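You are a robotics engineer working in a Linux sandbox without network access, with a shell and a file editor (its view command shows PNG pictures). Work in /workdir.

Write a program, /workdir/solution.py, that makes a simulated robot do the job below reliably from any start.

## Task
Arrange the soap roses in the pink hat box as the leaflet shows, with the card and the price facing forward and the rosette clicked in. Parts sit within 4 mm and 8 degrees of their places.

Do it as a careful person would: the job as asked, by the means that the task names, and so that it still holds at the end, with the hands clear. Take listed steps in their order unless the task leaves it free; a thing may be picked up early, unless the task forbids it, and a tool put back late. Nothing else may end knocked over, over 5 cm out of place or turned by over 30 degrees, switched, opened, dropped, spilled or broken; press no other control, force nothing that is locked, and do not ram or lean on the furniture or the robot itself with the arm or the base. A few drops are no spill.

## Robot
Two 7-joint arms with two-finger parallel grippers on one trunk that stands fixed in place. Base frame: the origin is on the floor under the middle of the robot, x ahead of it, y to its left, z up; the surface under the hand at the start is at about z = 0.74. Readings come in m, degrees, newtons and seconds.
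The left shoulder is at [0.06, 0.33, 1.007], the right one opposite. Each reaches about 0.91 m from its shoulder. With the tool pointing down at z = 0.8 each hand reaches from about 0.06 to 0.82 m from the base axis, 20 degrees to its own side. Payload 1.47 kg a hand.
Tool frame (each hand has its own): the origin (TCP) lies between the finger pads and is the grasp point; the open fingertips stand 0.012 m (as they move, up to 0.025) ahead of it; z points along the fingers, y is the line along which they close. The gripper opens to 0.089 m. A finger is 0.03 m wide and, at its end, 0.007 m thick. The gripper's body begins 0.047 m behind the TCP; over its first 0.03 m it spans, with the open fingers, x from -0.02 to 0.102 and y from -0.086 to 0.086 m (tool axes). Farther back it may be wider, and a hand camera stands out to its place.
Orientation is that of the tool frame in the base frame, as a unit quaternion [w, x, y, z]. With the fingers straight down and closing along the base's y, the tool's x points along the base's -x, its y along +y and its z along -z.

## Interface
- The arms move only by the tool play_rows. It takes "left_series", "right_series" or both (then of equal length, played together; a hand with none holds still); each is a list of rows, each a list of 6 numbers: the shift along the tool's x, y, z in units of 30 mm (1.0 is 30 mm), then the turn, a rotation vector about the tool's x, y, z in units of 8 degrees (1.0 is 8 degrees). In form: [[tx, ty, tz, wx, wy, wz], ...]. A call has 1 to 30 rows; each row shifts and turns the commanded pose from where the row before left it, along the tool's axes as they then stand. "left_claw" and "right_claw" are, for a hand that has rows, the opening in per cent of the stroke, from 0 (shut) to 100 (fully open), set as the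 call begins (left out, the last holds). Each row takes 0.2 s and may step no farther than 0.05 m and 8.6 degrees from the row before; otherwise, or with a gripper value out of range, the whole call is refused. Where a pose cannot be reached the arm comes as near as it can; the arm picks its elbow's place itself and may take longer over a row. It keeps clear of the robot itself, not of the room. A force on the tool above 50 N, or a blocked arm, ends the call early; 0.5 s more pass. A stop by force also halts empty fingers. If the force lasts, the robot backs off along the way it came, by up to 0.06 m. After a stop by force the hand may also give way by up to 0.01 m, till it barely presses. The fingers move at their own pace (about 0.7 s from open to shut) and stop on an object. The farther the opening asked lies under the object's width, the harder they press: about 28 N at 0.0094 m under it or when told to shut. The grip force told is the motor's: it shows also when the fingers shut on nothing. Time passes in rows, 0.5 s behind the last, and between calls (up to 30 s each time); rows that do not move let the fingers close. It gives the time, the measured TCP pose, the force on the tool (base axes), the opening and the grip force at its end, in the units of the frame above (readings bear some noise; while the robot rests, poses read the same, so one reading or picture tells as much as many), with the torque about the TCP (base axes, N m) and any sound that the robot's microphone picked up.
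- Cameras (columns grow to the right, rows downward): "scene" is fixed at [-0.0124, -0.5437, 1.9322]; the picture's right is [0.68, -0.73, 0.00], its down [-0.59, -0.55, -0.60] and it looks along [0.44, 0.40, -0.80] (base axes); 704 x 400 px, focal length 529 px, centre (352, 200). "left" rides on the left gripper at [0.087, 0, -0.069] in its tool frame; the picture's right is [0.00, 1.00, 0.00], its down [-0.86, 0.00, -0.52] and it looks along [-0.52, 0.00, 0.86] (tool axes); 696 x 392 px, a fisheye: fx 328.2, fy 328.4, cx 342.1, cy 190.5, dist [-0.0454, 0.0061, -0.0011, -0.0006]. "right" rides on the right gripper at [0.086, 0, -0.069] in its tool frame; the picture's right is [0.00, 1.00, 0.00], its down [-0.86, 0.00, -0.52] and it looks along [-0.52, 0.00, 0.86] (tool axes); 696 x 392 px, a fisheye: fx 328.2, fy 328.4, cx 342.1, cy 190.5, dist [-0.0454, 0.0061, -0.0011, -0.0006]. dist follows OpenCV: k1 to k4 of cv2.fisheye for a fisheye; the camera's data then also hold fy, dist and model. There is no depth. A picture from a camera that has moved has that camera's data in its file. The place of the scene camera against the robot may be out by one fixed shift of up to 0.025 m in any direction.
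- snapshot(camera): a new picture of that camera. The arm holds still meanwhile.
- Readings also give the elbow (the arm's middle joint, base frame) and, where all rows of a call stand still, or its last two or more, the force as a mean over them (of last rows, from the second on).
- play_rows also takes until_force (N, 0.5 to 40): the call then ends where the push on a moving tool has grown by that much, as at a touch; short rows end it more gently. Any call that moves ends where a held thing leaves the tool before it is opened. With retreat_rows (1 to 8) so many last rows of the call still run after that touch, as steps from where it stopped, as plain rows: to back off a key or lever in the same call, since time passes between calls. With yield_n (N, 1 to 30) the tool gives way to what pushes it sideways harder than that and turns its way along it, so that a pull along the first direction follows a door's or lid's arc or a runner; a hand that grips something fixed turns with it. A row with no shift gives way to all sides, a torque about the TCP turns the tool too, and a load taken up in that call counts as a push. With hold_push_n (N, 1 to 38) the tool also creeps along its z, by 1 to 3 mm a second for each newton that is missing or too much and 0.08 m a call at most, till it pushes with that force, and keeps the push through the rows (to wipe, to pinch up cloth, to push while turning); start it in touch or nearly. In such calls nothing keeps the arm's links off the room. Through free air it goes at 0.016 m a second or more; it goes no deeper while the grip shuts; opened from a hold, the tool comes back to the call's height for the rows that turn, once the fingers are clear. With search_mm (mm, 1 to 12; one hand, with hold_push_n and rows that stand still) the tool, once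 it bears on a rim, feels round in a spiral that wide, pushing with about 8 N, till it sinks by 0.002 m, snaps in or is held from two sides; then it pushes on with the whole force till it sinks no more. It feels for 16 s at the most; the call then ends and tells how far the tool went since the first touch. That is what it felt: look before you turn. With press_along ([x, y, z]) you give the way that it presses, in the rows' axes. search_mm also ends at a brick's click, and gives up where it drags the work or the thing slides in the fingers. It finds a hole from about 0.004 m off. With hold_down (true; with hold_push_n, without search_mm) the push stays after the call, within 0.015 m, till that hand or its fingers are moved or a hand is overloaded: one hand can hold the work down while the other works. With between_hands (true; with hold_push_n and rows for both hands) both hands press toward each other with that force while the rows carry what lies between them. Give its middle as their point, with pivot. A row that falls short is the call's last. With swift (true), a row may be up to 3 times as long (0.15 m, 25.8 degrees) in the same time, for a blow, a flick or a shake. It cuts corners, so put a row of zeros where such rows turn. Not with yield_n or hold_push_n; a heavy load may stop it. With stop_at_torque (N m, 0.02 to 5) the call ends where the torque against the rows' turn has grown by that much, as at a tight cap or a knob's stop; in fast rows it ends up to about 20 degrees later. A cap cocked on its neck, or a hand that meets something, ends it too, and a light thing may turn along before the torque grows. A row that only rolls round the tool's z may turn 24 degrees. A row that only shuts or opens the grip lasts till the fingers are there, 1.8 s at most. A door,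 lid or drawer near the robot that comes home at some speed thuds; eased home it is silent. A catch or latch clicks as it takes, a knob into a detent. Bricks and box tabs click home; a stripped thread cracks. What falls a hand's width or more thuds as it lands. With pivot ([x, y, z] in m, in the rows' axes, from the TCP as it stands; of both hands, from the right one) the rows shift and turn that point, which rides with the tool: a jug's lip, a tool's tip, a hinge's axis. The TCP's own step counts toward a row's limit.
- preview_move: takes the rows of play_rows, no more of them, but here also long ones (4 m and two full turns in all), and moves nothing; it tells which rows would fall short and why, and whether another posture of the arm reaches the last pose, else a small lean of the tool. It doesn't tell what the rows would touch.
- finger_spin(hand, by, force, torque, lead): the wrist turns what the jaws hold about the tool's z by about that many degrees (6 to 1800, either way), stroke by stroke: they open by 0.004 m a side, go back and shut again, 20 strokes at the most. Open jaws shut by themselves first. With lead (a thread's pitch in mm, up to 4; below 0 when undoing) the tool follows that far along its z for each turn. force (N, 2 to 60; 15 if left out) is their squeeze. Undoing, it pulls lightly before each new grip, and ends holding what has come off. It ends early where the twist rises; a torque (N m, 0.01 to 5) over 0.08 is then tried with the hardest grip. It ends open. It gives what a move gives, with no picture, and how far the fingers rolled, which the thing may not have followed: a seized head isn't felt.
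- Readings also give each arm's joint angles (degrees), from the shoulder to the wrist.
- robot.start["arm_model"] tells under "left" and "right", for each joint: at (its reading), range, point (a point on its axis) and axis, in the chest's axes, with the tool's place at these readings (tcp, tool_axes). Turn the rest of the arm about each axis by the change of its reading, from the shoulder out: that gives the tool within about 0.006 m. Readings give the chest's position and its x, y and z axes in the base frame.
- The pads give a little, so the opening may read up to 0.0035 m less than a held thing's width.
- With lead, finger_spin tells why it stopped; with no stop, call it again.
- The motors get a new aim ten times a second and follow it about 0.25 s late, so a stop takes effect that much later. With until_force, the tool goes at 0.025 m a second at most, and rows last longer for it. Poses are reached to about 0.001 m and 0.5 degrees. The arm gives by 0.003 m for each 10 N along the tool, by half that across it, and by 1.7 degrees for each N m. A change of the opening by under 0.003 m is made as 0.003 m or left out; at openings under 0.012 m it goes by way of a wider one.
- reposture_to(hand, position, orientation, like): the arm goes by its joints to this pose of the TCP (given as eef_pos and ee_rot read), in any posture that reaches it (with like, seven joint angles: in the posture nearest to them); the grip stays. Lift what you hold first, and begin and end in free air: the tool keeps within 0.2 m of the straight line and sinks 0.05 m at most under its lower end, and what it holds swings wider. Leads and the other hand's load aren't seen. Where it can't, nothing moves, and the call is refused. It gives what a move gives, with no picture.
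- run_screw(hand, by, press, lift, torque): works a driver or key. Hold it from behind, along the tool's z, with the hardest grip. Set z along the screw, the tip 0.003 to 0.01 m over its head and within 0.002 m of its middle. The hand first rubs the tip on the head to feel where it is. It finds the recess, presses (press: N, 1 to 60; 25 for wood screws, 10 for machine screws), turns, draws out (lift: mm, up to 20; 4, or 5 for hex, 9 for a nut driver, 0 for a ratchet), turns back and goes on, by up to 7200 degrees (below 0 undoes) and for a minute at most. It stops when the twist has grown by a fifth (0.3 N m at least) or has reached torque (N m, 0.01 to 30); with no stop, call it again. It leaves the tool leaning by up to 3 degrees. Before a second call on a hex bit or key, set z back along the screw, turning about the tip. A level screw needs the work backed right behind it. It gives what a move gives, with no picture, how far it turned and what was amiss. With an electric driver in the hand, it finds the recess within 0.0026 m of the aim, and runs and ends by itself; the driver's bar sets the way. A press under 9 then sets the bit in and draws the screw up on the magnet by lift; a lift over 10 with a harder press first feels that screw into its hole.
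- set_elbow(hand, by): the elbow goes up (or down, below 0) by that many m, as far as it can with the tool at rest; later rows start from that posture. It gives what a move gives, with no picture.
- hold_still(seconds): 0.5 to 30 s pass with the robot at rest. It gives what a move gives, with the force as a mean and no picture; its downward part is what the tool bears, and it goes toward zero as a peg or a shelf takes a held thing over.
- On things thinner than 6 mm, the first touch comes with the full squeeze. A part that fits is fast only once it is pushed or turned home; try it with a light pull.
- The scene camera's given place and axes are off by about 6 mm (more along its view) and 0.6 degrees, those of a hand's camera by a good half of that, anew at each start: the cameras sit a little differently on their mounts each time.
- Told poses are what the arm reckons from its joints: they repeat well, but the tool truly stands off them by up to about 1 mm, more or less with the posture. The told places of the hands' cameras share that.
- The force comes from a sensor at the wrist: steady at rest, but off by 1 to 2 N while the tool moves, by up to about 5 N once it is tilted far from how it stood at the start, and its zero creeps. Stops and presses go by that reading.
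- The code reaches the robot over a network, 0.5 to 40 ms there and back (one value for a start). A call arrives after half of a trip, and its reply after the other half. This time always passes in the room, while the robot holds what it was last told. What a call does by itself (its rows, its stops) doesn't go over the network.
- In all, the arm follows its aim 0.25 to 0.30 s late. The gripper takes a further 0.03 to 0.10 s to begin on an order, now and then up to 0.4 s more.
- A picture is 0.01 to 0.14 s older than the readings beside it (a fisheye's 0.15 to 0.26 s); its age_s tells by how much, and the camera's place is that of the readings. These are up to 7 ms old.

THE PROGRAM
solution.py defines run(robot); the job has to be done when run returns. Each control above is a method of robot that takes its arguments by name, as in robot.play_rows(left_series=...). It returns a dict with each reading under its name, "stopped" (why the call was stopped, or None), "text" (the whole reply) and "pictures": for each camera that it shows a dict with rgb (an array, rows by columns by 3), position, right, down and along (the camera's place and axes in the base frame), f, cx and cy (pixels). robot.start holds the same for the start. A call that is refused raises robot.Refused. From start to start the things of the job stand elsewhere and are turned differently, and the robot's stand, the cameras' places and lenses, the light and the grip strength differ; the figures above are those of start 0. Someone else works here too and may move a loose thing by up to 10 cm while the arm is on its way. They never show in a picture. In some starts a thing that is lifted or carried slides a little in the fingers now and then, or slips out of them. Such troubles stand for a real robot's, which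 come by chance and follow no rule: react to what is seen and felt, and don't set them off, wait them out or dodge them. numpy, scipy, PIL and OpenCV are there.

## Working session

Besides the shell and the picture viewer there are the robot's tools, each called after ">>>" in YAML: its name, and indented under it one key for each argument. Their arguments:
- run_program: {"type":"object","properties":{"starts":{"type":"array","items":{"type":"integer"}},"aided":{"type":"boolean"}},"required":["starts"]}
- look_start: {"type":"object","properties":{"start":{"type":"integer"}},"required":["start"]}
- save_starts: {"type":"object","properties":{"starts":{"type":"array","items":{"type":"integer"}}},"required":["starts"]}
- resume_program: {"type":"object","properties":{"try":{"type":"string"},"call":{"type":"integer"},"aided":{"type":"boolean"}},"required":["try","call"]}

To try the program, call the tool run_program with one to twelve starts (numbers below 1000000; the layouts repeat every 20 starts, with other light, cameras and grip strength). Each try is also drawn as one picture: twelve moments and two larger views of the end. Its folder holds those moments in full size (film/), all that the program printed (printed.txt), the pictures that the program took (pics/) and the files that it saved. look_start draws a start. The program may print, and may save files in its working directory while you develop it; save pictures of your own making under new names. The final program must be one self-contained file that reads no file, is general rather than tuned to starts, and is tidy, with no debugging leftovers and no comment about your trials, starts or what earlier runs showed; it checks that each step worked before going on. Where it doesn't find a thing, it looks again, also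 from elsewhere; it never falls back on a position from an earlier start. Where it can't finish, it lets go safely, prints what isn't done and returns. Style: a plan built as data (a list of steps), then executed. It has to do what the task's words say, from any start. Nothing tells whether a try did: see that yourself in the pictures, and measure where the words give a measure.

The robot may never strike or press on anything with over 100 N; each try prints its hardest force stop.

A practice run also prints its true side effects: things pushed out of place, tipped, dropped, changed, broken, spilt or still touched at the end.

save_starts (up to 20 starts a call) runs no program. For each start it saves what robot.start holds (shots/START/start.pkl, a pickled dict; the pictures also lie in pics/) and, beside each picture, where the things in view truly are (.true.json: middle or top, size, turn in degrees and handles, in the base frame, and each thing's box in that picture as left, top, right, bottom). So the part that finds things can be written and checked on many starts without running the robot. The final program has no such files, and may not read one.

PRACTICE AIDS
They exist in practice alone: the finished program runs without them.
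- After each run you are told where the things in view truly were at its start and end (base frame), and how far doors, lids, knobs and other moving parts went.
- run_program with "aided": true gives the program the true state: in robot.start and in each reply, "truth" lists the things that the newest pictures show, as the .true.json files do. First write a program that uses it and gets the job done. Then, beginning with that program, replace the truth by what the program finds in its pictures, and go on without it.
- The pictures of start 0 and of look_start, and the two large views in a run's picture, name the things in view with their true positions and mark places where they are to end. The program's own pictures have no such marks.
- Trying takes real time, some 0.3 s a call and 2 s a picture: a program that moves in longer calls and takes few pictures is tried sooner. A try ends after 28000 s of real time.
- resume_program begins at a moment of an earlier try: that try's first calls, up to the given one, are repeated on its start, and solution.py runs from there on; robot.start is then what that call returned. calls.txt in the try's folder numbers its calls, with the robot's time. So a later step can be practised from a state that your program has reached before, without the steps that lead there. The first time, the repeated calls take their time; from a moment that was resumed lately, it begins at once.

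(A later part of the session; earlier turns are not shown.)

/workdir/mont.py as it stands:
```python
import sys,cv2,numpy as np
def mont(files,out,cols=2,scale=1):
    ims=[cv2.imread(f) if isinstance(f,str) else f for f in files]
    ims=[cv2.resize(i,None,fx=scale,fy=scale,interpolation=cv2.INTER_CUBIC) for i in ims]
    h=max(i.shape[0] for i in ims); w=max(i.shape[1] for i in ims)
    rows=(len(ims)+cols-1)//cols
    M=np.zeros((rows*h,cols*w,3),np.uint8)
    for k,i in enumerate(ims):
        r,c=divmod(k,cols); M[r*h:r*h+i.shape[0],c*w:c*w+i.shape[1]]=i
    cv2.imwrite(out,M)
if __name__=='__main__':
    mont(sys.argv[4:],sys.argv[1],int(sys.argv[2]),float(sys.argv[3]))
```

```bash
cd /workdir && cat src/32_loose.py src/40_scene.py src/50_arm.py src/60_grips.py
```

```text
def emptiness(pictures, points):
    """0 to 1: how surely some picture shows the bare table through the points."""
    best = np.zeros(points.shape[:-1], np.float32)
    for picture in pictures:
        sight = points - picture.eye
        behind = picture.eye + sight * ((TABLE - picture.eye[2]) / np.minimum(sight[..., 2:], -1e-3))
        on_table = (behind[..., 0] > 0.2) & (behind[..., 0] < 0.98) & (np.abs(behind[..., 1] + 0.1) < 0.69)
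        best = np.maximum(best, picture.read(picture.bare, points) * on_table)
    return best


def blobs(pictures, colour, z, radius):
    """The middles of round patches of this colour at this height, with their scores."""
    step = 0.004
    points = table_grid(z, step)
    shade = vote(pictures, colour, points)
    score = spread(shade, disc(0.7 * radius / step)) - 0.8 * spread(shade, disc(1.6 * radius / step, 1.25 * radius / step))
    return [(points[cell], score[cell]) for cell in peaks(score, 0.3, 1.2 * radius / step)]


def stem_from(pictures, head):
    """The pose of the lying rose with this head that shows most stem, and how much."""
    trials = grid(np.arange(0, 360, 4.0), [-0.003, 0, 0.003], [0, 1, 2])
    along, kind = heading(trials[:, 0]), trials[:, 2].astype(int)
    across = np.cross(Z, along)
    along = unit(along - np.array([0, 0, 0.25])[kind, None] * Z)
    middle = head + 0.024 * along + trials[:, 1:2] * across + np.array([-0.003, 0.005, -0.003])[kind, None] * Z
    stem = middle[:, None] + np.r_[-0.004, -0.002, 0, 0.002:0.037:0.006][:, None] * along[:, None]
    shade = [vote(pictures, 'stem', stem + side * across[:, None]).mean(1) for side in (0, 0.008, -0.008)]
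    score = shade[0] - np.maximum(shade[1], shade[2])
    return frame(middle[score.argmax()], axes(along[score.argmax()], Z)), score.max()


def find_roses(pictures, colour):
    found = []
    for head, score in blobs(pictures, colour, TABLE + 0.022, 0.019):
        pose, stem = stem_from(pictures, head)
        found.append(Thing('rose', pose, colour, (score + min(stem, 0.6) / 0.6) / 2 * emptiness(pictures, head + ring(0.035, 12)).mean()))
    for head, score in blobs(pictures, colour, TABLE + 0.075, 0.019):
        inside, beside, under = [emptiness(pictures, head + ring(r, 12, z)).mean() for r, z in ((0.01, 0), (0.03, 0), (0.014, -0.036))]
        found.append(Thing('rose', frame(head - 0.026 * Z, axes(-Z, X)), colour, (score + 1 - inside) / 2 * beside * under))
    return found


def find_rosette(pictures):
    found = []
    for middle, score in blobs(pictures, 'satin', TABLE + 0.02, 0.023):
        score *= vote(pictures, 'pink', middle + ring(0.012, 12)).mean() * emptiness(pictures, middle + ring(0.04, 12)).mean()
        found.append(Thing('rosette', frame(middle + 0.022 * Z, axes(X, -Z)), score=score))
    return found


def find_sheets(pictures, kind, z, width):
    """The upright sheets of paper with this width and their middle at this height."""
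    step = 0.0025
    points, fronts = table_grid(z, step), heading(np.arange(90, 270, 10.0))
    shade, cells = vote(pictures, 'paper', points), level_grid(0, width, step)
    scores = []
    for front in fronts:
        ahead, aside = np.abs(cells @ front), np.abs(cells @ np.cross(Z, front)) / width
        scores.append(spread(shade, (ahead < 0.002) & (aside < 0.45))
                      - spread(shade, (np.abs(ahead - 0.01) < 0.003) & (aside < 0.45))
                      - spread(shade, (ahead < 0.002) & (np.abs(aside - 0.72) < 0.15)) / 2)
    best, way = np.max(scores, 0), np.argmax(scores, 0)
    found = []
    for cell in peaks(best, 0.25, 0.02 / step):
        pose = frame(points[cell], axes(-Z, fronts[way[cell]]))
        face = grid([0], np.array([-0.35, 0, 0.35]) * width, [-0.008, 0, 0.008])
        beside = np.r_[face + 0.02 * X, face - 0.02 * X, face - 0.035 * Z]
        score = best[cell] * emptiness(pictures, carry(pose, beside)).mean() ** 2
        found.append(Thing(kind, pose, score=score * vote(pictures, 'paper', carry(pose, face)).mean()))
    return found
# ---------------------------------------------------------------- the bench

CELL, WALL, FAR = 0.006, 0.6, 0.08


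class Scene:
    """The known things, and the heights of all the rest on the bench."""

    def __init__(self):
        self.things = []
        self.floor = table_grid(TABLE, CELL)
        self.set_heights(np.clip(1.8 * (self.floor[..., 0] - 0.76), 0.13, 0.3))

    def set_heights(self, heights):
        free = np.arange(68) * CELL >= (heights * (self.floor[..., 0] > 0.25))[..., None]
        self.field = ((ndimage.distance_transform_edt(free) - 0.5) * CELL).astype(np.float32)

    def learn_heights(self, pictures):
        """Carves away what shows bare table; tall things are taken to lean back like the leaflet."""
        solid = emptiness(pictures, self.floor + 0.008 * Z) < 0.7
        for part in [part for thing in self.things for part in thing.solids]:
            solid &= part.distance(self.floor + (part.pose[2, 3] - TABLE) * Z) > 0.014
        solid &= (self.floor[..., 0] > 0.25) & (self.floor[..., 1] < WALL - 0.03)
        solid = ndimage.binary_opening(solid, np.ones((3, 3)))
        labels, count = ndimage.label(solid)
        heights = np.zeros(solid.shape)
        for z in np.arange(0.016, 0.2, 0.008):
            heights[solid] = z
            solid[solid] = emptiness(pictures, self.floor[solid] + z * Z) < 0.7
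        heights = ndimage.grey_closing(np.minimum(heights, 0.11), 5)
        for label in np.unique(labels[solid]):
            if (solid & (labels == label)).sum() > 30:
                behind = np.cumsum(np.maximum.accumulate(labels == label, 0), 0) * CELL
                heights = np.maximum(heights, np.minimum(1.8 * behind, 0.3))
        self.set_heights(heights)

    def distance(self, points, ignore=()):
        """How far each point is from everything but the ignored things, as far as that is near."""
        cells = (points - self.floor[0, 0]).T / CELL
        gaps = np.min([ndimage.map_coordinates(self.field, cells, order=1, mode='nearest'),
                       points[:, 2] - TABLE, WALL - points[:, 1]], 0)
        for part in [part for thing in self.things if thing not in ignore for part in thing.solids]:
            near = np.flatnonzero(cdist(points, part.pose[None, :3, 3])[:, 0] < norm(np.array(part.half)) + FAR)
            gaps[near] = np.minimum(gaps[near], part.distance(points[near]))
        return gaps
# ---------------------------------------------------------------- the arms

class Mishap(Exception):
    """Something went wrong that looking again and another try may mend."""


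def gripper_balls(width):
    pad, tip = width / 2, reach(width)
    finger = np.r_[balls(0.0035, [-0.0125, -0.004, 0.004, 0.0125], [pad + 0.0035], [tip - 0.0035, tip - 0.011]),
                   balls(0.0065, [-0.0095, 0, 0.0095], [pad + 0.0065], tip - np.array([0.018, 0.028, 0.038])),
                   balls(0.012, [0], [pad + 0.014], [tip - 0.05]), balls(0.012, [0], [pad + 0.04], [tip - 0.07])]
    return np.r_[finger, finger * [1, -1, 1, 1], balls(0.028, [0], [-0.028, 0, 0.028], [-0.075]),
                 balls(0.022, [0.055, 0.092], [0], [-0.08]), balls(0.025, [-0.038], [0], [-0.1]),
                 balls(0.043, [0], [0], [-0.12, -0.16, -0.2, -0.24])]


@cache
def vantages():
    """Directions to look along, and for each the tool's pose with the camera at the origin."""
    ways = np.concatenate([unit(ring(np.sin(a), n, -np.cos(a))) for a, n in zip(np.radians([0, 17, 33, 48, 63, 80]), [1, 6, 12, 12, 12, 12])])
    aimed = frame(R=turn(X, -10)) @ inverse(CAMERA)
    return np.repeat(ways, 12, 0), np.concatenate([frame(R=axes(way, Y + 0.1 * X)) @ spins(12) @ aimed for way in ways])


@dataclass
class Move:
    """A way for the tool: its poses, the joint angles at the first, how awkward it is and which option it was."""
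    poses: np.ndarray
    q: np.ndarray
    cost: float
    option: int


class Arm:
    def __init__(self, robot, name, scene):
        self.robot, self.name, self.scene = robot, name, scene
        self.side = 1 if name == 'left' else -1
        self.kinematics = Kinematics(robot.start['arm_model'][name], np.array(robot.start['chest position']))
        self.camera = Camera()
        self.other = self.load = self.held_at = None
        self.heard = ''
        self.note(robot.start)
        self.aim, self.asked = self.pose, STROKE
        self.rest = frame([0.3, 0.44 * self.side, 1.08], axes(-Z, X))

    def note(self, reply):
        w, *v = reply[self.name + '_ee_rot']
        self.pose = frame(reply[self.name + '_eef_pos'], Rotation.from_quat([*v, w]).as_matrix())
        self.q = np.radians(reply[self.name + '_joint angles'])
        self.width = reply[self.name + '_grip_width']
        self.heard = str(reply.get('heard') or '')
        if self.load:
            self.load.pose = self.pose @ self.held_at
            if 'left the tool' in (reply.get('stopped') or ''):
                self.lose()
        return reply.get('stopped')

    def hold(self, thing):
        self.load, self.held_at = thing, inverse(self.pose) @ thing.pose

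    def lose(self):
        thing, self.load, self.aim = self.load, None, self.pose
        raise Mishap(f'the {thing.name} slipped out of the fingers')

    # ---- clearance

    def balls(self):
        """Spheres that fill the gripper and its load, in the tool frame."""
        load = [part.balls(self.held_at) for part in SOLIDS[self.load.kind]] if self.load else []
        return np.concatenate([gripper_balls(self.width), *load])

    def links(self, q):
        joints = self.kinematics.forward(q)[2]
        share = np.linspace(0, 1, 6)[:, None]
        return np.concatenate([joints[:, None, a] * (1 - share) + joints[:, None, b] * share for a, b in ((3, 4), (4, 5))], 1)

    def distance(self, points, ignore=()):
        """How far the points are from the bench's things and the other arm."""
        flat, other = points.reshape(-1, 3), self.other
        spheres = np.r_[carry_balls(other.pose, gripper_balls(other.width)), np.c_[other.links(other.q[None])[0], [0.055] * 12]]
        gaps = self.scene.distance(flat, (*ignore, self.load))
        near = np.flatnonzero(cdist(flat, spheres[::8, :3]).min(1) < 0.25)
        gaps[near] = np.minimum(gaps[near], (cdist(flat[near], spheres[:, :3]) - spheres[:, 3]).min(1, initial=1))
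        return gaps.reshape(points.shape[:-1])

    def clearance(self, poses, spheres, ignore=()):
        return (self.distance(carry(poses, spheres[:, :3]), ignore) - spheres[:, 3]).min(1)

    def link_clearance(self, q):
        return self.distance(self.links(q)).min(1) - 0.05

    # ---- planning

    def choose(self, paths, costs, needs, near=None, ignore=()):
        """The least awkward of the paths that the arm can follow; needs gives each pose's spheres and least clearance."""
        near = self.q if near is None else near
        order = np.argsort(costs)[:700]
        room = np.min([self.clearance(paths[order, k], spheres, ignore) - least for k, (spheres, least) in enumerate(needs)], 0)
        costs = costs.copy()
        costs[order] += 1.5 * ramp(room, 0.008, 0)
        order = sorted(order[room > 0], key=costs.__getitem__)
        best = None
        for batch in (order[k:k + 60] for k in range(0, len(order), 60)):
            if best and best.cost < costs[batch[0]] + 0.6:
                break
            first, reached = self.kinematics.solve(paths[batch, 0])
            batch, first = np.array(batch)[reached], first[reached]
            if not len(batch):
                continue
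            q, strain = first, 0
            for poses in paths[batch].swapaxes(0, 1):
                q, reached = self.kinematics.follow(poses, q, steps=8)
                ends = ramp(np.minimum(q - self.kinematics.low, self.kinematics.high - q), 0.3, 0).sum(1)
                strain = np.maximum(strain, np.where(reached & (self.link_clearance(q) > 0.005), ends, np.inf))
            total = costs[batch] + strain + 0.15 * np.abs(first - near).max(1) + 0.3 * np.abs(first[:, 2])
            k = total.argmin()
            if total[k] < (best.cost if best else np.inf):
                best = Move(paths[batch[k]], first[k], total[k], batch[k])
        return best

    def sweep(self, start, end):
        """The joint angles and the tool's poses on the straight way between two postures."""
        q = np.linspace(start, end, 3 + int(np.abs(end - start).max() / 0.06))
        return q, self.kinematics.forward(q)[0]

    def routes(self, goal):
        """Lists of postures that lead to the goal through free air, the shortest first."""
        spheres = self.balls()

        def room(start, end):
            q, poses = self.sweep(start, end)
            return np.minimum(self.clearance(poses, spheres), self.link_clearance(q) + 0.01)

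        def above(q):
            pose = self.kinematics.forward(q[None])[0][0]
            back = unit((self.kinematics.shoulder - pose[:3, 3]) * [1, 1, 0])
            lifts = [0.06 * Z, 0.14 * Z, 0.08 * Z + 0.06 * back, 0.16 * Z + 0.12 * back]
            raised, reached = self.kinematics.follow(np.array([shifted(pose, lift) for lift in lifts]), np.tile(q, (4, 1)))
            return [[]] + [[q] for q in raised[reached]]

        least = min(0.018, room(self.q, self.q)[0] - 0.001, room(goal, goal)[0] - 0.001)
        if room(self.q, goal).min() > least:
            yield [goal]
        between = self.kinematics.solve([shifted(self.rest, [0.05, -self.side * y, 0.04]) for y in (0, 0.2)])[0]
        between[:, 6] = (self.q[6] + goal[6]) / 2
        ways = [[self.q, *a, *b, *c, goal] for a, b, c in itertools.product(above(self.q), [[], *between[:, None]], above(goal))]
        clear = {}
        for way in sorted(ways[1:], key=lambda way: (norm(np.diff(way, axis=0)) + 0.2).sum()):
            for leg in zip(way, way[1:]):
                key = np.r_[leg].tobytes()
                if key not in clear:
                    clear[key] = room(*leg).min() > least
                if not clear[key]:
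                    break
            else:
                yield way[1:]

    # ---- moving

    def swing(self, goal, pose=None):
        """Goes by the joints, in pieces that keep near to a straight line."""
        q, poses = self.sweep(self.q, goal)
        way = poses[:, :3, 3]
        if norm(way - np.linspace(way[0], way[-1], len(way))).max() > 0.14 or way[:, 2].min() < min(way[[0, -1], 2]) - 0.035:
            self.swing(q[len(q) // 2])
            return self.swing(goal, pose)
        pose = poses[-1] if pose is None else pose
        x, y, z, w = Rotation.from_matrix(pose[:3, :3]).as_quat().tolist()
        stopped = self.note(self.robot.reposture_to(hand=self.name, position=pose[:3, 3].tolist(), orientation=[w, x, y, z],
                                                    like=np.degrees(goal).tolist()))
        self.settle_aim(pose, stopped)
        if stopped:
            raise Mishap(f'the {self.name} arm was stopped on its way: {stopped}')

    def travel(self, move):
        """Takes the tool through free air to where the move begins."""
        pose = move.poses[0]
        if norm(pose[:3, 3] - self.aim[:3, 3]) < 0.025 and apart(pose, self.aim) < 15 and abs(move.q[6] - self.q[6]) < 1:
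            self.slide(pose)
            return
        for way in itertools.islice(self.routes(move.q), 5):
            start = self.q
            try:
                for q in way[:-1]:
                    self.swing(q)
                return self.swing(move.q, pose)
            except self.robot.Refused:
                if np.abs(self.q - start).max() > 0.02:
                    break
        raise Mishap(f'the {self.name} arm found no free way')

    def go(self, pose):
        q, reached = self.kinematics.solve(pose)
        if not reached[0]:
            raise Mishap(f'the {self.name} arm cannot reach a pose')
        self.travel(Move(pose[None], q[0], 0, 0))

    def park(self):
        if norm(self.pose[:3, 3] - self.rest[:3, 3]) > 0.01:
            self.go(self.rest)

    def settle_aim(self, target, stopped):
        """Rows start from the commanded pose; that is the measured one once a move has fallen short."""
        short = stopped or norm(self.pose[:3, 3] - target[:3, 3]) > 0.003 or apart(self.pose, target) > 2
        self.aim = self.pose if short else target

    def slide(self, target, guard=None):
        """Moves the tool in a straight line, till a touch if guarded; gives how far short of the target it ends."""
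        step = inverse(self.aim) @ target
        twist = Rotation.from_matrix(step[:3, :3]).as_rotvec()
        count = 1 + int(max(norm(step[:3, 3]) / 0.025, np.degrees(norm(twist)) / 7))
        shifts = Rotation.from_rotvec(np.outer(np.arange(count), -twist / count)).apply(step[:3, 3] / count)
        rows = np.c_[shifts / 0.03, np.tile(np.degrees(twist) / count / 8, (count, 1))]
        options = {'until_force': guard} if guard else {}
        self.settle_aim(target, self.note(self.robot.play_rows(**{self.name + '_series': rows.tolist()}, **options)))
        return norm(self.pose[:3, 3] - target[:3, 3])

    def claw(self, width):
        if width != self.asked:
            self.asked = width
            self.note(self.robot.play_rows(**{self.name + '_series': [[0] * 6], self.name + '_claw': 100 * width / STROKE}))

    def let_go(self, width):
        self.load = None
        self.claw(width)

    def look(self):
        self.note(self.robot.hold_still(seconds=0.5))
        return Picture(self.robot.snapshot(camera=self.name)['pictures'][self.name], self.camera, self.width)

    def view(self, target, wishes, like=None, ignore=(), distance=0.17):
        """A picture of the target, taken as nearly along one of the wished directions as may be."""
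        pose, q = (like.poses[0], like.q) if like else (self.pose, self.q)
        ways, tools = vantages()
        ranges = np.repeat([distance, distance + 0.05], len(ways))
        ways = np.r_[ways, ways]
        tools = shifted(np.r_[tools, tools], target - ranges[:, None] * ways)
        hidden = self.distance(target - np.arange(0.035, 0.15, 0.012)[:, None] * ways[:, None], ignore).min(1)
        costs = (angle(ways[:, None], np.array(wishes)).min(1) / 22) ** 2 + apart(tools, pose) / 100 \
            + 10 * (ranges - distance) + 3 * ramp(hidden, 0.012, 0) + np.maximum(-tools[:, 0, 2], 0)
        move = self.choose(tools[:, None], costs, [(self.balls(), 0.015)], q)
        if move is None:
            raise Mishap(f'the {self.name} hand found no place to look from')
        self.travel(move)
        return self.look()
# ---------------------------------------------------------------- grips and places

@dataclass
class Grip:
    """A way to hold a thing. The holds are tool poses in its frame; a roll turns them about its z axis."""
    holds: np.ndarray
    costs: np.ndarray
    rolls: np.ndarray
    opened: float
    shut: float
    feels: tuple
    loose: float


def grip(way, points, depths, flips, leans, rolls, **openings):
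    """The fingers come this way and reach so deep beyond one of the points; later choices cost more."""
    holds, costs = [], []
    for (i, point), (j, depth), (k, flip), lean in itertools.product(enumerate(points), enumerate(depths), enumerate(flips), leans):
        holds.append(frame(point, way @ turn(Z, flip) @ turn(Y, lean)) @ frame((depth - reach(openings['shut'])) * Z))
        costs.append(0.4 * (i + j) + 0.1 * k + (lean / 22) ** 2)
    order = np.argsort(costs, kind='stable')
    return Grip(np.array(holds)[order], np.array(costs)[order], rolls, **openings)


BY_KEY = grip(axes(-Z, Y), [[0.0017, 0, 0.0025]], [0], [0, 180], [0, -15, 15], spins(5),
              opened=0.05, shut=0.0, feels=(0.028, 0.038), loose=0.05)
BY_STEM = grip(axes(-X, Z), [0.021 * Z, 0.028 * Z], [0.009, 0.006, 0.0035], [0, 180], [0, -15, 15, -30, 30], spins(24),
               opened=0.024, shut=0.0, feels=(0.002, 0.009), loose=0.024)
BY_PIN = grip(axes(X, Z), [0.029 * Z], [0.0065], [0, 180], [0, -15, 15], spins(24)[[0, 1, -1]],
              opened=0.02, shut=0.0, feels=(0.002, 0.008), loose=0.02)

# The grips by which things are put in, and those by which they are picked up when they lie.
LAST_GRIPS = {
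    'riser': grip(axes(-Z, X), [0.008 * Z], [0], [0], [0, -15, 15], spins(24),
                  opened=0.036, shut=0.009, feels=(0.0105, 0.019), loose=0.036),
    'rose': grip(np.eye(3), [-0.023 * Z], [0], [0], [0, -10, 10, -20, 20, -30, 30, -40, 40], spins(24),
                 opened=0.056, shut=0.033, feels=(0.036, 0.046), loose=0.048),
    'rosette': grip(np.eye(3), [[-0.007, 0, 0.002]], [0], [180, 0], [0, -10, 10], spins(1),
                    opened=0.022, shut=0.0, feels=(0.004, 0.012), loose=0.02),
    'price': grip(axes(Z, Y), [0.001 * Z], [0], [0, 180], [0, -15, 15], spins(1),
                  opened=0.016, shut=0.0, feels=(0.0006, 0.005), loose=0.012),
    'card': grip(axes(Z, Y), [-0.002 * Z], [0], [0, 180], [0, -15, 15, -30, 30], spins(1),
                 opened=0.016, shut=0.0, feels=(0.0006, 0.005), loose=0.012),
}
FIRST_GRIPS = {'rose': BY_STEM, 'rosette': BY_PIN}


@dataclass
class Seating:
    """Heights over its seat at which a thing hovers, meets its opening, is surely in and is let go."""
    hover: float
    meets: float
    inside: float
    drop: float
    turns: int


SEATINGS = {
    'riser': Seating(0.06, 0.010, 0.013, 0.006, 5),
    'rose': Seating(0.10, 0.024, 0.017, 0.011, 24),
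    'rosette': Seating(0.07, 0.019, 0.011, 0.006, 1),
    'price': Seating(0.07, 0.018, 0.008, 0.001, 1),
    'card': Seating(0.10, 0.037, 0.020, -0.012, 1),
}


@dataclass(eq=False)
class Place:
    """Where a thing belongs, in the frame of the box or of the riser."""
    kind: str
    base: str
    pose: np.ndarray
    colour: str = ''


def standing(point):
    return frame(point, axes(-Z, X))
```

```bash
cd /workdir && cat src/70_job.py src/90_plan.py
```

```text
# ---------------------------------------------------------------- the job

SURVEY = [(0.37, 0.40), (0.58, 0.46), (0.77, 0.40), (0.75, 0.13), (0.57, 0.18), (0.37, 0.12)]
FINDERS = {
    'rose': find_roses,
    'rosette': lambda pictures, colour: find_rosette(pictures),
    'card': lambda pictures, colour: find_sheets(pictures, 'card', TABLE + 0.105, 0.056),
    'price': lambda pictures, colour: find_sheets(pictures, 'price', TABLE + 0.065, 0.042),
}
# How far a found thing may be off, along and about its own axes.
SLACK = {
    'rose': [0.004, 0.004, 0.004, 0.1, 0.1, 0],
    'rosette': [0.004, 0.004, 0.004, 0.2, 0.2, 0.2],
    'card': [0.003, 0.003, 0.003, 0.04, 0.04, 0.08],
    'price': [0.003, 0.003, 0.003, 0.04, 0.04, 0.08],
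}


@dataclass
class Transfer:
    thing: Thing
    picker: Arm
    placer: Arm
    hold: int
    move: Move
    cost: float


class Job:
    def __init__(self, robot, places):
        self.scene, self.places = Scene(), places
        self.arms = left, right = Arm(robot, 'left', self.scene), Arm(robot, 'right', self.scene)
        left.other, right.other = right, left
        self.box = None

    def thing(self, kind):
        return next((thing for thing in self.scene.things if thing.kind == kind), None)

    def filling(self, place):
        return next((thing for thing in self.scene.things if thing.place is place), None)

    def seat_of(self, place):
        return self.thing(place.base).pose @ place.pose

    def nearest_arm(self, point):
        return self.arms[0 if point[1] > 0 else 1]

    # ---- looking

    def survey(self):
        pictures = []
        for arm in self.arms:
            arm.claw(0.0)
            arm.other.park()
            own = []
            for x, y in SURVEY:
                arm.go(frame([x, y * arm.side, 1.09], axes(-Z, -Y)) @ inverse(CAMERA))
                own.append(arm.look())
            if arm.camera.wood is None:
                learn_wood(arm.camera, own)
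            pictures += own
        if self.box is None:
            pose = find_box(pictures)
            if pose is None:
                raise Mishap('the box is not in sight')
            for arm in self.arms[::-1]:
                self.calibrate(arm, pose)
            self.box = Thing('box', find_box(pictures))
            self.scene.things = [self.box]
        self.take_stock(pictures)
        self.scene.learn_heights(pictures)

    def calibrate(self, arm, box):
        """Shows the box's holes to the hand's camera from sides and turns that differ as much as may be."""
        arm.other.park()
        ways, tools = vantages()
        tools = shifted(tools, box[:3, 3] - 0.23 * ways)[ways[:, 2] < -0.8]
        costs, pictures = np.zeros(len(tools)), []
        for _ in range(5):
            move = arm.choose(tools[:, None], costs, [(arm.balls(), 0.02)])
            arm.travel(move)
            pictures.append(arm.look())
            costs += 6 * np.exp(-(apart(tools, arm.pose) / 50) ** 2)
        if calibrate(arm.camera, pictures, box) > 1:
            raise Mishap('the box moved while the cameras were set')

    def take_stock(self, pictures):
        """Lists the loose things that are still needed."""
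        things = self.scene.things = [thing for thing in self.scene.things if thing.place or thing is self.box]
        if not self.thing('riser') and (pose := find_riser(pictures, self.box.pose)) is not None:
            things.append(Thing('riser', pose))
        needed = [(place.kind, place.colour) for place in self.places if not self.filling(place) and place.kind != 'riser']
        found = [thing for kind, colour in dict.fromkeys(needed) for thing in FINDERS[kind](pictures, colour)]
        for thing in sorted(found, key=lambda thing: -thing.score):
            middle = thing.solids[0].pose[:3, 3]
            taken = any(other.solids[0].distance(np.r_[middle[:2], other.solids[0].pose[2, 3]]) < 0.012 for other in things)
            if (thing.kind, thing.colour) in needed and not taken and thing.score > 0.2:
                needed.remove((thing.kind, thing.colour))
                things.append(thing)
        if rosette := self.thing('rosette'):
            if not rosette.place:
                self.orient(rosette, nearest_views(pictures, rosette.at, 4))

    def orient(self, rosette, pictures):
        """Finds the way that the pin of the lying rosette points."""
        middle = carry(rosette.pose, 0.024 * X)
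        sight = Sight(rosette.coats, pictures, rosette.pose, step=0.0008)
        starts = [frame(middle, axes(way, -Z)) @ frame(-0.024 * X) for way in ring(1, 8)]
        poses = np.array([sight.fit(pose, [0.003] * 3 + [0.3] * 3, shifted(pose, middle - pose[:3, 3]), 12) for pose in starts])
        rosette.pose = poses[sight.score(poses).argmax()]

    def locate(self, thing, pictures):
        """Measures a thing that is about where it was thought to be."""
        if thing.kind == 'riser':
            pose, count = fit_ring(pictures, INNER_HOLES, thing.pose, [0.01, 0.01, 0.005, 0.05, 0.05, 0.2])
            found = count >= 6
        else:
            sight = Sight(thing.coats, pictures, thing.pose)
            pose = sight.fit(thing.pose, SLACK[thing.kind])
            found = sight.match(pose).mean(0).min() > 0.45
        if not found:
            raise Mishap(f'the {thing.name} is not where it was seen')
        thing.pose = pose

    def align(self, pictures):
        """Corrects the place of the box and all in it by its open holes."""
        holes = OUTER_HOLES
        if self.thing('riser') and self.thing('riser').place:
            holes = np.r_[holes, carry(inverse(self.box.pose) @ self.thing('riser').pose, INNER_HOLES)]
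        sightings = [(picture, find_holes(picture, self.box.at + 0.014 * Z, 0.11)) for picture in pictures]
        pose, count = fit_holes(sightings, holes, self.box.pose, np.array([0.002, 0.002, 0.0005, 0, 0, 0.01]))
        self.move_box(pose)
        return count

    def move_box(self, pose):
        change = pose @ inverse(self.box.pose)
        for thing in self.scene.things:
            if thing.place or thing is self.box:
                thing.pose = change @ thing.pose

    # ---- planning

    def plan_take(self, arm, thing, grip, hold=None, held=False):
        """The best way in to the thing and up again: hover, near, grip, lifted."""
        chosen = slice(None) if hold is None else [hold]
        tools = (thing.pose @ grip.rolls[:, None] @ grip.holds[chosen]).reshape(-1, 4, 4)
        costs = np.tile(grip.costs[chosen], len(grip.rolls)) + (0 if held else (angle(tools[:, :3, 2], -Z) / 35) ** 2)
        paths = np.stack([tools @ frame(-0.055 * Z), tools @ frame(-0.025 * Z), tools, shifted(tools, (0 if held else 0.05) * Z)], 1)
        spheres = gripper_balls(grip.opened)
        return arm.choose(paths, costs, [(spheres, 0.008), (spheres, 0.0005), (spheres, 0.0005), (spheres, -0.01)])

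    def plan_put(self, arm, place, hold):
        """The best way down to the place for a thing with this hold: hover, let go."""
        seating = SEATINGS[place.kind]
        tools = self.seat_of(place) @ spins(seating.turns) @ hold
        paths = np.stack([shifted(tools, seating.hover * Z), shifted(tools, max(seating.drop, 0) * Z)], 1)
        spheres = gripper_balls(LAST_GRIPS[place.kind].loose)
        return arm.choose(paths, np.zeros(len(tools)), [(spheres, 0.012), (spheres, -0.001)])

    def plan_transfer(self, place, things):
        """Which thing goes to the place, by which hands and with which hold."""
        grip, puts, best = LAST_GRIPS[place.kind], {}, None
        for thing in things:
            for picker in sorted(self.arms, key=lambda arm: arm is not self.nearest_arm(thing.at)):
                placer = picker if thing.upright else picker.other
                take = None if thing.upright else self.plan_take(picker, thing, FIRST_GRIPS[thing.kind])
                for k in range(len(grip.holds) if thing.upright or take else 0):
                    if best and best.cost < grip.costs[k] + 0.5:
                        break
                    if (placer, k) not in puts:
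                        puts[placer, k] = self.plan_put(placer, place, grip.holds[k])
                    put = puts[placer, k]
                    if put and thing.upright:
                        take = self.plan_take(picker, thing, grip, k)
                    if put and take:
                        cost = take.cost + put.cost + (0 if thing.upright else grip.costs[k])
                        if best is None or cost < best.cost:
                            best = Transfer(thing, picker, placer, k, take, cost)
            if best and best.cost < 4:
                break
        return best

    # ---- picking up

    def side_views(self, arm, thing, move, count):
        """Pictures from beside the line of sight that the hand will have when it hovers over the thing."""
        hover = move.poses[0]
        sight = unit(thing.at - carry(hover, CAMERA[:3, 3]))
        wishes = [sight + side * 0.8 * hover[:3, 1] for side in (1, -1)]
        return [arm.view(thing.at, some, move, [thing]) for some in ([wishes] if count == 1 else [wishes[:1], wishes[1:]])]

    def close_on(self, arm, thing, grip, hold, move, pictures, held=False):
        """Hovers over the thing, measures it, goes in and shuts the fingers."""
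        arm.travel(move)
        arm.claw(grip.opened)
        self.locate(thing, pictures + [arm.look()])
        move = self.plan_take(arm, thing, grip, hold, held)
        if move is None:
            raise Mishap(f'there is no room to grip the {thing.name}')
        arm.travel(move)
        if arm.slide(move.poses[2], guard=4) > 0.003 and arm.slide(move.poses[2], guard=4) > 0.003:
            arm.slide(move.poses[0])
            raise Mishap(f'the fingers met something at the {thing.name}')
        arm.claw(grip.shut)
        if not grip.feels[0] < arm.width < grip.feels[1]:
            arm.claw(grip.opened)
            arm.slide(move.poses[0])
            raise Mishap(f'the fingers missed the {thing.name}')
        arm.hold(thing)
        return move

    def fetch(self, place):
        """Gets a thing for the place into a hand that can put it in."""
        things = [thing for thing in self.scene.things if (thing.kind, thing.colour) == (place.kind, place.colour) and not thing.place]
        if not things:
            raise Mishap('it is not in sight')
        plan = self.plan_transfer(place, sorted(things, key=lambda thing: (not thing.upright, norm(thing.at - self.box.at))))
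        if plan is None:
            raise Mishap('no hand can bring it there')
        arm, thing = plan.picker, plan.thing
        grip, hold = (LAST_GRIPS[thing.kind], plan.hold) if thing.upright else (FIRST_GRIPS[thing.kind], None)
        arm.other.park()
        pictures = self.side_views(arm, thing, plan.move, 1 if thing.kind == 'rose' else 2)
        if thing.kind == 'rosette' and not thing.upright:
            self.orient(thing, pictures)
            plan.move = self.plan_take(arm, thing, grip) or plan.move
        arm.slide(self.close_on(arm, thing, grip, hold, plan.move, pictures).poses[3])
        if plan.placer is not arm:
            self.hand_over(arm, plan.hold)
        return plan.placer

    def hand_over(self, giver, hold):
        """The giver holds the thing out aslant, and the other hand takes it from above."""
        thing, taker = giver.load, giver.other
        grip, held = LAST_GRIPS[thing.kind], inverse(giver.held_at)
        options = grid([0.37, 0.45], [0.1, 0.22, -0.02], [0.94, 1.0], [50, 70], [0, -30, 30], [0, -30, 30])
        poses = np.array([frame([x, y * giver.side, z], axes(turn(Z, swing) @ turn(X, slope * giver.side) @ -Z, -Z)
                                @ turn(Z, roll - azimuth(held[:3, 2]))) for x, y, z, slope, swing, roll in options])
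        costs = np.abs(options - options[0]) @ [4, 4, 6, 0.01, 0.015, 0.015]
        costs += 2 * (norm((poses[:, :3, 3] - self.box.at)[:, :2]) < BOX_RADIUS + 0.05)
        paths = np.stack([poses @ held, poses @ held @ frame(-0.06 * Z)], 1)
        for _ in range(4):
            offer = giver.choose(paths, costs, [(giver.balls(), 0.03), (giver.balls(), 0.015)])
            if offer is None:
                break
            giver.travel(offer)
            if move := self.plan_take(taker, thing, grip, hold, held=True):
                self.close_on(taker, thing, grip, hold, move, self.side_views(taker, thing, move, 1), held=True)
                giver.let_go(FIRST_GRIPS[thing.kind].loose)
                giver.slide(offer.poses[1])
                giver.park()
                return
            costs += 3 * np.exp(-(apart(poses, thing.pose) / 25) ** 2)
        raise Mishap(f'the hands cannot pass the {thing.name}')

    # ---- putting in

    def check_load(self, arm, picture):
        """Measures how the thing sits in the fingers; it may have swung about the line between the pads."""
        thing = arm.load
        if thing.kind == 'rose':
            sight = Sight(thing.coats, [picture], thing.pose)
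            thing.pose = sight.fit(thing.pose, [0.0007, 0.001, 0.0007, 0.02, 0.05, 0], arm.pose @ frame(0.018 * Z))
            arm.hold(thing)

    def seat(self, arm, place):
        """Lowers the held thing into its place and lets go."""
        thing, seating = arm.load, SEATINGS[place.kind]
        move = self.plan_put(arm, place, inverse(arm.held_at))
        if move is None:
            raise Mishap(f'there is no room to put the {thing.name} in')
        arm.travel(move)
        picture = arm.look()
        self.align([picture])
        self.check_load(arm, picture)
        tool = self.seat_of(place) @ spins(seating.turns)[move.option] @ inverse(arm.held_at)
        for offset in np.r_[[0 * Z], ring(0.002, 6)]:
            arm.slide(shifted(tool, offset + (seating.meets + 0.006) * Z), guard=5)
            arm.slide(shifted(tool, offset + seating.drop * Z), guard=3.5)
            if arm.pose[2, 3] - tool[2, 3] < seating.inside:
                break
        else:
            arm.slide(move.poses[0])
            raise Mishap(f'the {thing.name} does not go in')
        arm.let_go(LAST_GRIPS[thing.kind].loose)
        arm.slide(shifted(arm.aim, 0.06 * Z))
        thing.pose, thing.place = self.seat_of(place), place
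        return thing

    def click_in(self, arm, rosette):
        """Presses the rosette's post down with the shut fingertips till it snaps."""
        tips = rosette.pose @ frame([-0.002, 0, -0.005]) @ spins(2) @ frame(-reach(0) * Z)
        move = arm.choose(np.stack([shifted(tips, 0.04 * Z), tips], 1), np.zeros(2), [(gripper_balls(0), -1)] * 2)
        arm.claw(0.0)
        arm.travel(move)
        for force in (8, 14, 22, 30, 38):
            arm.slide(shifted(move.poses[1], -0.012 * Z), guard=force)
            if snapped := 'snap' in arm.heard:
                break
        arm.slide(move.poses[0])
        if not snapped:
            raise Mishap('the rosette does not click in')

    def put(self, place):
        arm = self.fetch(place)
        thing = self.seat(arm, place)
        if thing.kind == 'rosette':
            self.click_in(arm, thing)
        if thing.kind == 'riser':
            self.locate(thing, [arm.view(thing.at, [-Z + 0.4 * side * Y]) for side in (1, -1)])

    def face_box(self):
        """Turns the box by its key if its front does not face the robot."""
        swing = wrap(180 - azimuth(self.box.pose[:3, 0]))
        if abs(swing) < 40:
            return
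        raise Mishap('todo')

    def recover(self):
        for arm in self.arms:
            if arm.load:
                arm.let_go(0.06)
        self.survey()

    def finish(self):
        for arm in self.arms:
            arm.park()
# ---------------------------------------------------------------- the plan

@dataclass
class Step:
    name: str
    action: object
    place: Place = None


def far_first(holes):
    return sorted(enumerate(holes), key=lambda hole: hole[1][0])


PLAN = [
    Step('look over the bench', Job.survey),
    Step('turn the box to the front', Job.face_box),
    Step('riser on the key', Job.put, Place('riser', 'box', frame(RISER_HEIGHT * Z))),
    Step('rosette in its socket', Job.put, Place('rosette', 'box', standing(SOCKET + 0.006 * Z))),
    Step('price in its pocket', Job.put, Place('price', 'box', standing(POCKET + 0.036 * Z))),
    *[Step(f'{colour} rose in outer hole {k}', Job.put, Place('rose', 'box', standing(hole + 0.017 * Z), colour))
      for k, hole in far_first(OUTER_HOLES) for colour in [('pink', 'cream')[k % 2]]],
    *[Step(f'red rose in inner hole {k}', Job.put, Place('rose', 'riser', standing(hole + 0.017 * Z), 'red'))
      for k, hole in far_first(INNER_HOLES)],
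    Step('card in the tube', Job.put, Place('card', 'riser', standing(0.086 * Z))),
    Step('hands clear', Job.finish),
]


def run(robot):
    job = Job(robot, [step.place for step in PLAN if step.place])
    for step in PLAN:
        for attempt in range(2):
            try:
                if attempt:
                    job.recover()
                step.action(job, *[step.place] if step.place else [])
                break
            except Mishap as mishap:
                print(f'{step.name}: {mishap}')
        else:
            print('not done:', step.name)
            return
```

```bash
cd /workdir && cat fake.py dev/hooks.py mk.py dv.py
```

```text
"""Offline kinematic dry run of the planner on logged surveys."""
from dv import *
import sys,time,traceback
exec(src())
class Fake:
    class Refused(Exception): pass
    def __init__(s,start):
        s.start=start; s.st={k:v for k,v in start.items() if k.startswith(('left_','right_'))}; s.n=0; s.swings=0
        s.K={h:Kinematics(start['arm_model'][h],np.array(start['chest position'])) for h in ('left','right')}
    def T(s,h):
        w,*v=s.st[h+'_ee_rot']; return frame(s.st[h+'_eef_pos'],Rotation.from_quat([*v,w]).as_matrix())
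    def put(s,h,T,q):
        x,y,z,w=Rotation.from_matrix(T[:3,:3]).as_quat(); s.st.update({h+'_eef_pos':T[:3,3],h+'_ee_rot':[w,x,y,z],h+'_joint angles':np.degrees(q)})
    def reply(s): s.n+=1; return dict(s.st,stopped=None,heard='snap')
    def reposture_to(s,hand,position,orientation,like):
        w,*v=orientation; s.put(hand,frame(position,Rotation.from_quat([*v,w]).as_matrix()),np.radians(like)); s.swings+=1; return s.reply()
    def hold_still(s,seconds): return s.reply()
    def play_rows(s,**a):
        for h in ('left','right'):
            if h+'_series' in a:
                T=s.T(h); q=np.radians(s.st[h+'_joint angles']); assert len(a[h+'_series'])<=30
                for r in np.array(a[h+'_series'],float):
                    T=nudged(T,np.r_[r[:3]*.03,np.radians(r[3:]*8)]); qq,ok=s.K[h].follow(T[None],q[None],steps=8); q=qq[0]
                if not ok[0]: print('   row falls short',h,T[:3,3],np.degrees(q).round())
                s.put(h,T,q)
                if h+'_claw' in a:
                    w=a[h+'_claw']/100*STROKE; s.st[h+'_grip_width']=s.felt if s.felt and w<s.felt else w
        return s.reply()
    felt=0
def setup(s):
    L,P,box,ris=calibrated(s,globals(),('survey',))
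    robot=Fake(L['start']); job=Job(robot,[st.place for st in PLAN if st.place])
    job.box=Thing('box',box); job.scene.things=[job.box]; job.take_stock(P); job.scene.learn_heights(P)
    return robot,job,P
def dry(s,verbose=False):
    robot,job,P=setup(s); t0=time.time()
    Arm.look=lambda self:(robot.reply(),robot.reply())
    job.locate=job.orient=job.align=job.check_load=job.verify=job.track_box=lambda *a,**k:5
    co=job.close_on
    def close_on(arm,thing,grip,*a,**k):
        robot.felt=np.mean(grip.feels)
        try: return co(arm,thing,grip,*a,**k)
        finally: robot.felt=0
    job.close_on=close_on
    pt=job.plan_transfer; out=[]
    def plan_transfer(place,things):
        r=pt(place,things)
        out.append('NONE' if r is None else '%s%s%d:%.1f'%(r.picker.name[0],r.placer.name[0],r.hold,r.cost)); return r
    job.plan_transfer=plan_transfer
    job.finish()
    if abs(wrap(180-azimuth(job.box.pose[:3,0])))>40 and 'turn' not in sys.argv: job.move_box(frame(job.box.at,turn(Z,180)))
    for st in PLAN[1:]:
        try: st.action(job,*[st.place] if st.place else [])
        except Mishap as e:
            print('  ',s,st.name,e,[ (t.at.round(2),t.pose[:3,2].round(1)) for t in job.scene.things if st.place and not t.place and (t.kind,t.colour)==(st.place.kind,st.place.colour)][:2])
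            for arm in job.arms:
                if arm.load: job.scene.things.remove(arm.load); arm.load=None
                robot.put(arm.name,arm.rest,arm.kinematics.solve(arm.rest)[0][0]); arm.note(robot.reply()); arm.aim=arm.pose
    print(s,' '.join(out),'calls',robot.n,'swings',robot.swings,'%.0fs'%(time.time()-t0),flush=True)
    return job
if __name__=='__main__':
    for s in map(int,filter(str.isdigit,sys.argv[1:])): dry(s)

# ================= dev hooks
import time, pickle, traceback, builtins
np.set_printoptions(precision=4,suppress=True,linewidth=220)
DEV=dict(n=0,calls=0,t=0,t0=time.time(),truth=[],rt=0.0,job=None,pics=[],first=0)
_log=open('log.txt','w')
def say(*a):
    builtins.print('[%d %.0fs %.0fr]'%(DEV['calls'],DEV['t'],time.time()-DEV['t0']),*a,file=_log,flush=True)
def print(*a):
    say('!!',*a); builtins.print(DEV['calls'],*a)
class Spy:
    def __init__(s,r): s.r=r; s.start=r.start; s.Refused=r.Refused
    def __getattr__(s,k):
        def f(**a):
            t0=time.time()
            try: r=getattr(s.r,k)(**a)
            except s.Refused as e: say('REFUSED',k,str(e)[:300]); raise
            finally: DEV['calls']+=1; DEV['rt']+=time.time()-t0
            DEV['t']=r.get('t',DEV['t'])
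            if r.get('truth'): DEV['truth']=r['truth']
            if r.get('stopped') or r.get('heard'): say('  stop:',k,r.get('stopped'),r.get('heard'),r.get('left_wrist_force'),r.get('right_wrist_force'))
            return r
        return f
def _wrap(cls,name,after=None,before=None):
    f=getattr(cls,name)
    def g(s,*a,**k):
        if before: before(s,*a,**k)
        r=f(s,*a,**k)
        if after: after(s,r,*a,**k)
        return r
    setattr(cls,name,g)
def _overlay(S,pose):
    out=[]
    for p in S.patches:
        im=np.ascontiguousarray(p.picture.read(p.picture.rgb,p.points)[:,:,::-1]); g=np.clip(p.gain[0]*127+128,0,255).astype(np.uint8); two=[]
        for im in (np.clip(im*1.3,0,255).astype(np.uint8),cv2.cvtColor(g,cv2.COLOR_GRAY2BGR)):
            for coat,col in list(zip(S.coats,((255,255,0),(0,255,255),(255,0,0))))[::-1]:
                for b in coat.bodies: cv2.polylines(im,[cv2.convexHull(np.round(p.project(pose[None],b)[0]*16).astype(np.int32))],True,col,1,cv2.LINE_AA,4)
            two.append(im)
        out.append(np.vstack(two))
    return np.hstack(out)
def _fit(s,r,pose,slack,about=None,rounds=22):
    if rounds<20: return
    d=inverse(pose)@r; DEV['n']+=1; name='fit_%04d_%d.jpg'%(DEV['calls'],DEV['n'])
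    say('  fit',name,s.coats[-1].colour,'at',r[:3,3],'moved',(d[:3,3]*1000).round(1),np.degrees(Rotation.from_matrix(d[:3,:3]).as_rotvec()).round(1),'match',s.match(r).T.round(2).tolist())
    cv2.imwrite(name,_overlay(s,r))
    if DEV.get('keep'): pickle.dump(dict(pics=[_pic(p.picture) for p in s.patches],pose=r,start=pose,colours=[c.colour for c in s.coats]),open(name[:-4]+'.pkl','wb'))
def _pic(p):
    q=object.__new__(Picture); d={k:v for k,v in p.__dict__.items() if k in ('opening','told','focal','centre','lens','size')}
    return dict(d,png=cv2.imencode('.png',p.rgb)[1],offset=p.camera.offset,wood=p.camera.wood)
_wrap(Sight,'fit',_fit)
def _slide(s,r,target,guard=None):
    if r>0.0015 or guard: say('  slide',s.name,guard,'to',target[:3,3],'short %.1f'%(r*1000),'ang %.1f'%apart(s.pose,target))
_wrap(Arm,'slide',_slide)
_wrap(Arm,'claw',lambda s,r,w: abs(s.width-w)>.0006 and say('  claw',s.name,w,s.width))
def _swing(s,r,goal,pose=None):
    if np.abs(s.q-goal).max()>.15: say('  swing off',np.degrees(s.q-goal).round())
_wrap(Arm,'swing',_swing)
_wrap(Job,'plan_transfer',lambda s,r,place,things: say('PLAN',place.kind,place.colour,place.pose[:2,3],r and (r.thing.at,'up' if r.thing.upright else 'lying',r.picker.name,r.placer.name,r.hold,round(r.cost,1))))
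def _al0(s,*a,**k): DEV['box']=s.box.pose.copy()
_wrap(Job,'align',lambda s,r,*a,**k: say('  align',r,(s.box.at-DEV['box'][:3,3])*1000,'%.2f'%wrap(azimuth(s.box.pose[:3,0])-azimuth(DEV['box'][:3,0]))),_al0)
_wrap(Job,'take_stock',lambda s,r,*a,**k: say('STOCK',*['\n   %s %s %.2f %s'%(t.name,t.at.round(3),t.score,'^'*bool(t.upright)) for t in s.scene.things if not t.place]))
_cal=calibrate
def calibrate(*a):
    r=_cal(*a); say('CAL %.2f'%r,a[0].offset[:3,3]*1000); return r
_run=run
def run(robot):
    try: _run(Spy(robot))
    except Exception: print(traceback.format_exc())
    print('end: sim %.0f s, real %.0f s, of it robot %.0f s'%(DEV['t'],time.time()-DEV['t0'],DEV['rt']))
import sys
from dv import src
s=src().rstrip()+'\n'
if 'final' not in sys.argv:
    s+=open('dev/hooks.py').read()
    for f in sys.argv[1:]: s+='\n'+(open(f).read() if f.endswith('.py') else f)+'\n'
open('solution.py','w').write(s); compile(s,'solution.py','exec'); print(len(s.splitlines()),'lines')
import pickle,glob,cv2,numpy as np,os
from mont import mont
np.set_printoptions(precision=4,suppress=True,linewidth=200)
def src(*names):
    return ''.join(open(f).read()+'\n\n' for f in sorted(glob.glob('/workdir/src/*.py')) if not names or os.path.basename(f)[:2] in names)
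def log(s):
    return pickle.load(open(sorted(glob.glob(f'/workdir/runs/*_start{s}/log.pkl'))[-1],'rb'))
def bgr(rgb): return np.ascontiguousarray(rgb[:,:,::-1])
def truth(L):
    T={}
    for t in L['start']['truth']+[t for v in L['views'] for t in v['truth']]:
        if not any(k[0]==t['name'] and np.linalg.norm(np.array(k[1])-t['centre'])<0.005 for k in T): T[(t['name'],tuple(t['centre']))]=t
    return list(T.values())
def pics(L,G,tags=('survey','cal')):
    cams={h:G['Camera']() for h in ('left','right')}
    P=[]
    for v in L['views']:
        if v['tag'] in tags:
            p=G['Picture'](v['pic'],cams[v['hand']],v['reading'][v['hand']+'_grip_width']); p.hand=v['hand']; p.tag=v['tag']; p.reading=v['reading']; P.append(p)
    for h in cams: G['learn_wood'](cams[h],[p for p in P if p.hand==h and p.tag=='survey'])
    return P,cams

COL=dict(wood=(40,60,80),stem=(0,255,0),foam=(0,110,0),cream=(255,255,255),pink=(255,0,255),red=(0,0,255),box=(200,150,200))
def classes(p):
    o=sum(p.map(k)[...,None]*np.array(c) for k,c in COL.items())+(1-p.seen)[...,None]*(bgr(p.rgb)*1.5+[60,0,0])
    return np.clip(o,0,255).astype(np.uint8)
def calibrated(s,G,tags=('survey','cal')):
    L=log(s); P,cams=pics(L,G,tags); e,box,ris=pickle.load(open('/workdir/cal.pkl','rb'))[s]
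    for h,c in cams.items(): c.error=e[h]; c.offset=G['nudged'](np.eye(4),e[h])
    return L,P,box,ris
def overlay(S,pose,scale=1):
    out=[]
    for p in S.patches:
        im=bgr(p.picture.read(p.picture.rgb,p.points)); g=np.clip(p.gain[0]*127+128,0,255).astype(np.uint8)
        for im in (np.clip(im*1.3,0,255).astype(np.uint8),cv2.cvtColor(g,cv2.COLOR_GRAY2BGR)):
            im=cv2.resize(im,None,fx=scale,fy=scale,interpolation=cv2.INTER_CUBIC)
            for coat,col in list(zip(S.coats,((255,255,0),(0,255,255),(255,0,0))))[::-1]:
                for b in coat.bodies:
                    cv2.polylines(im,[cv2.convexHull(np.round(((p.project(pose[None],b)[0]+.5)*scale-.5)*16).astype(np.int32))],True,col,1,cv2.LINE_AA,4)
            out.append(im)
    return out
```

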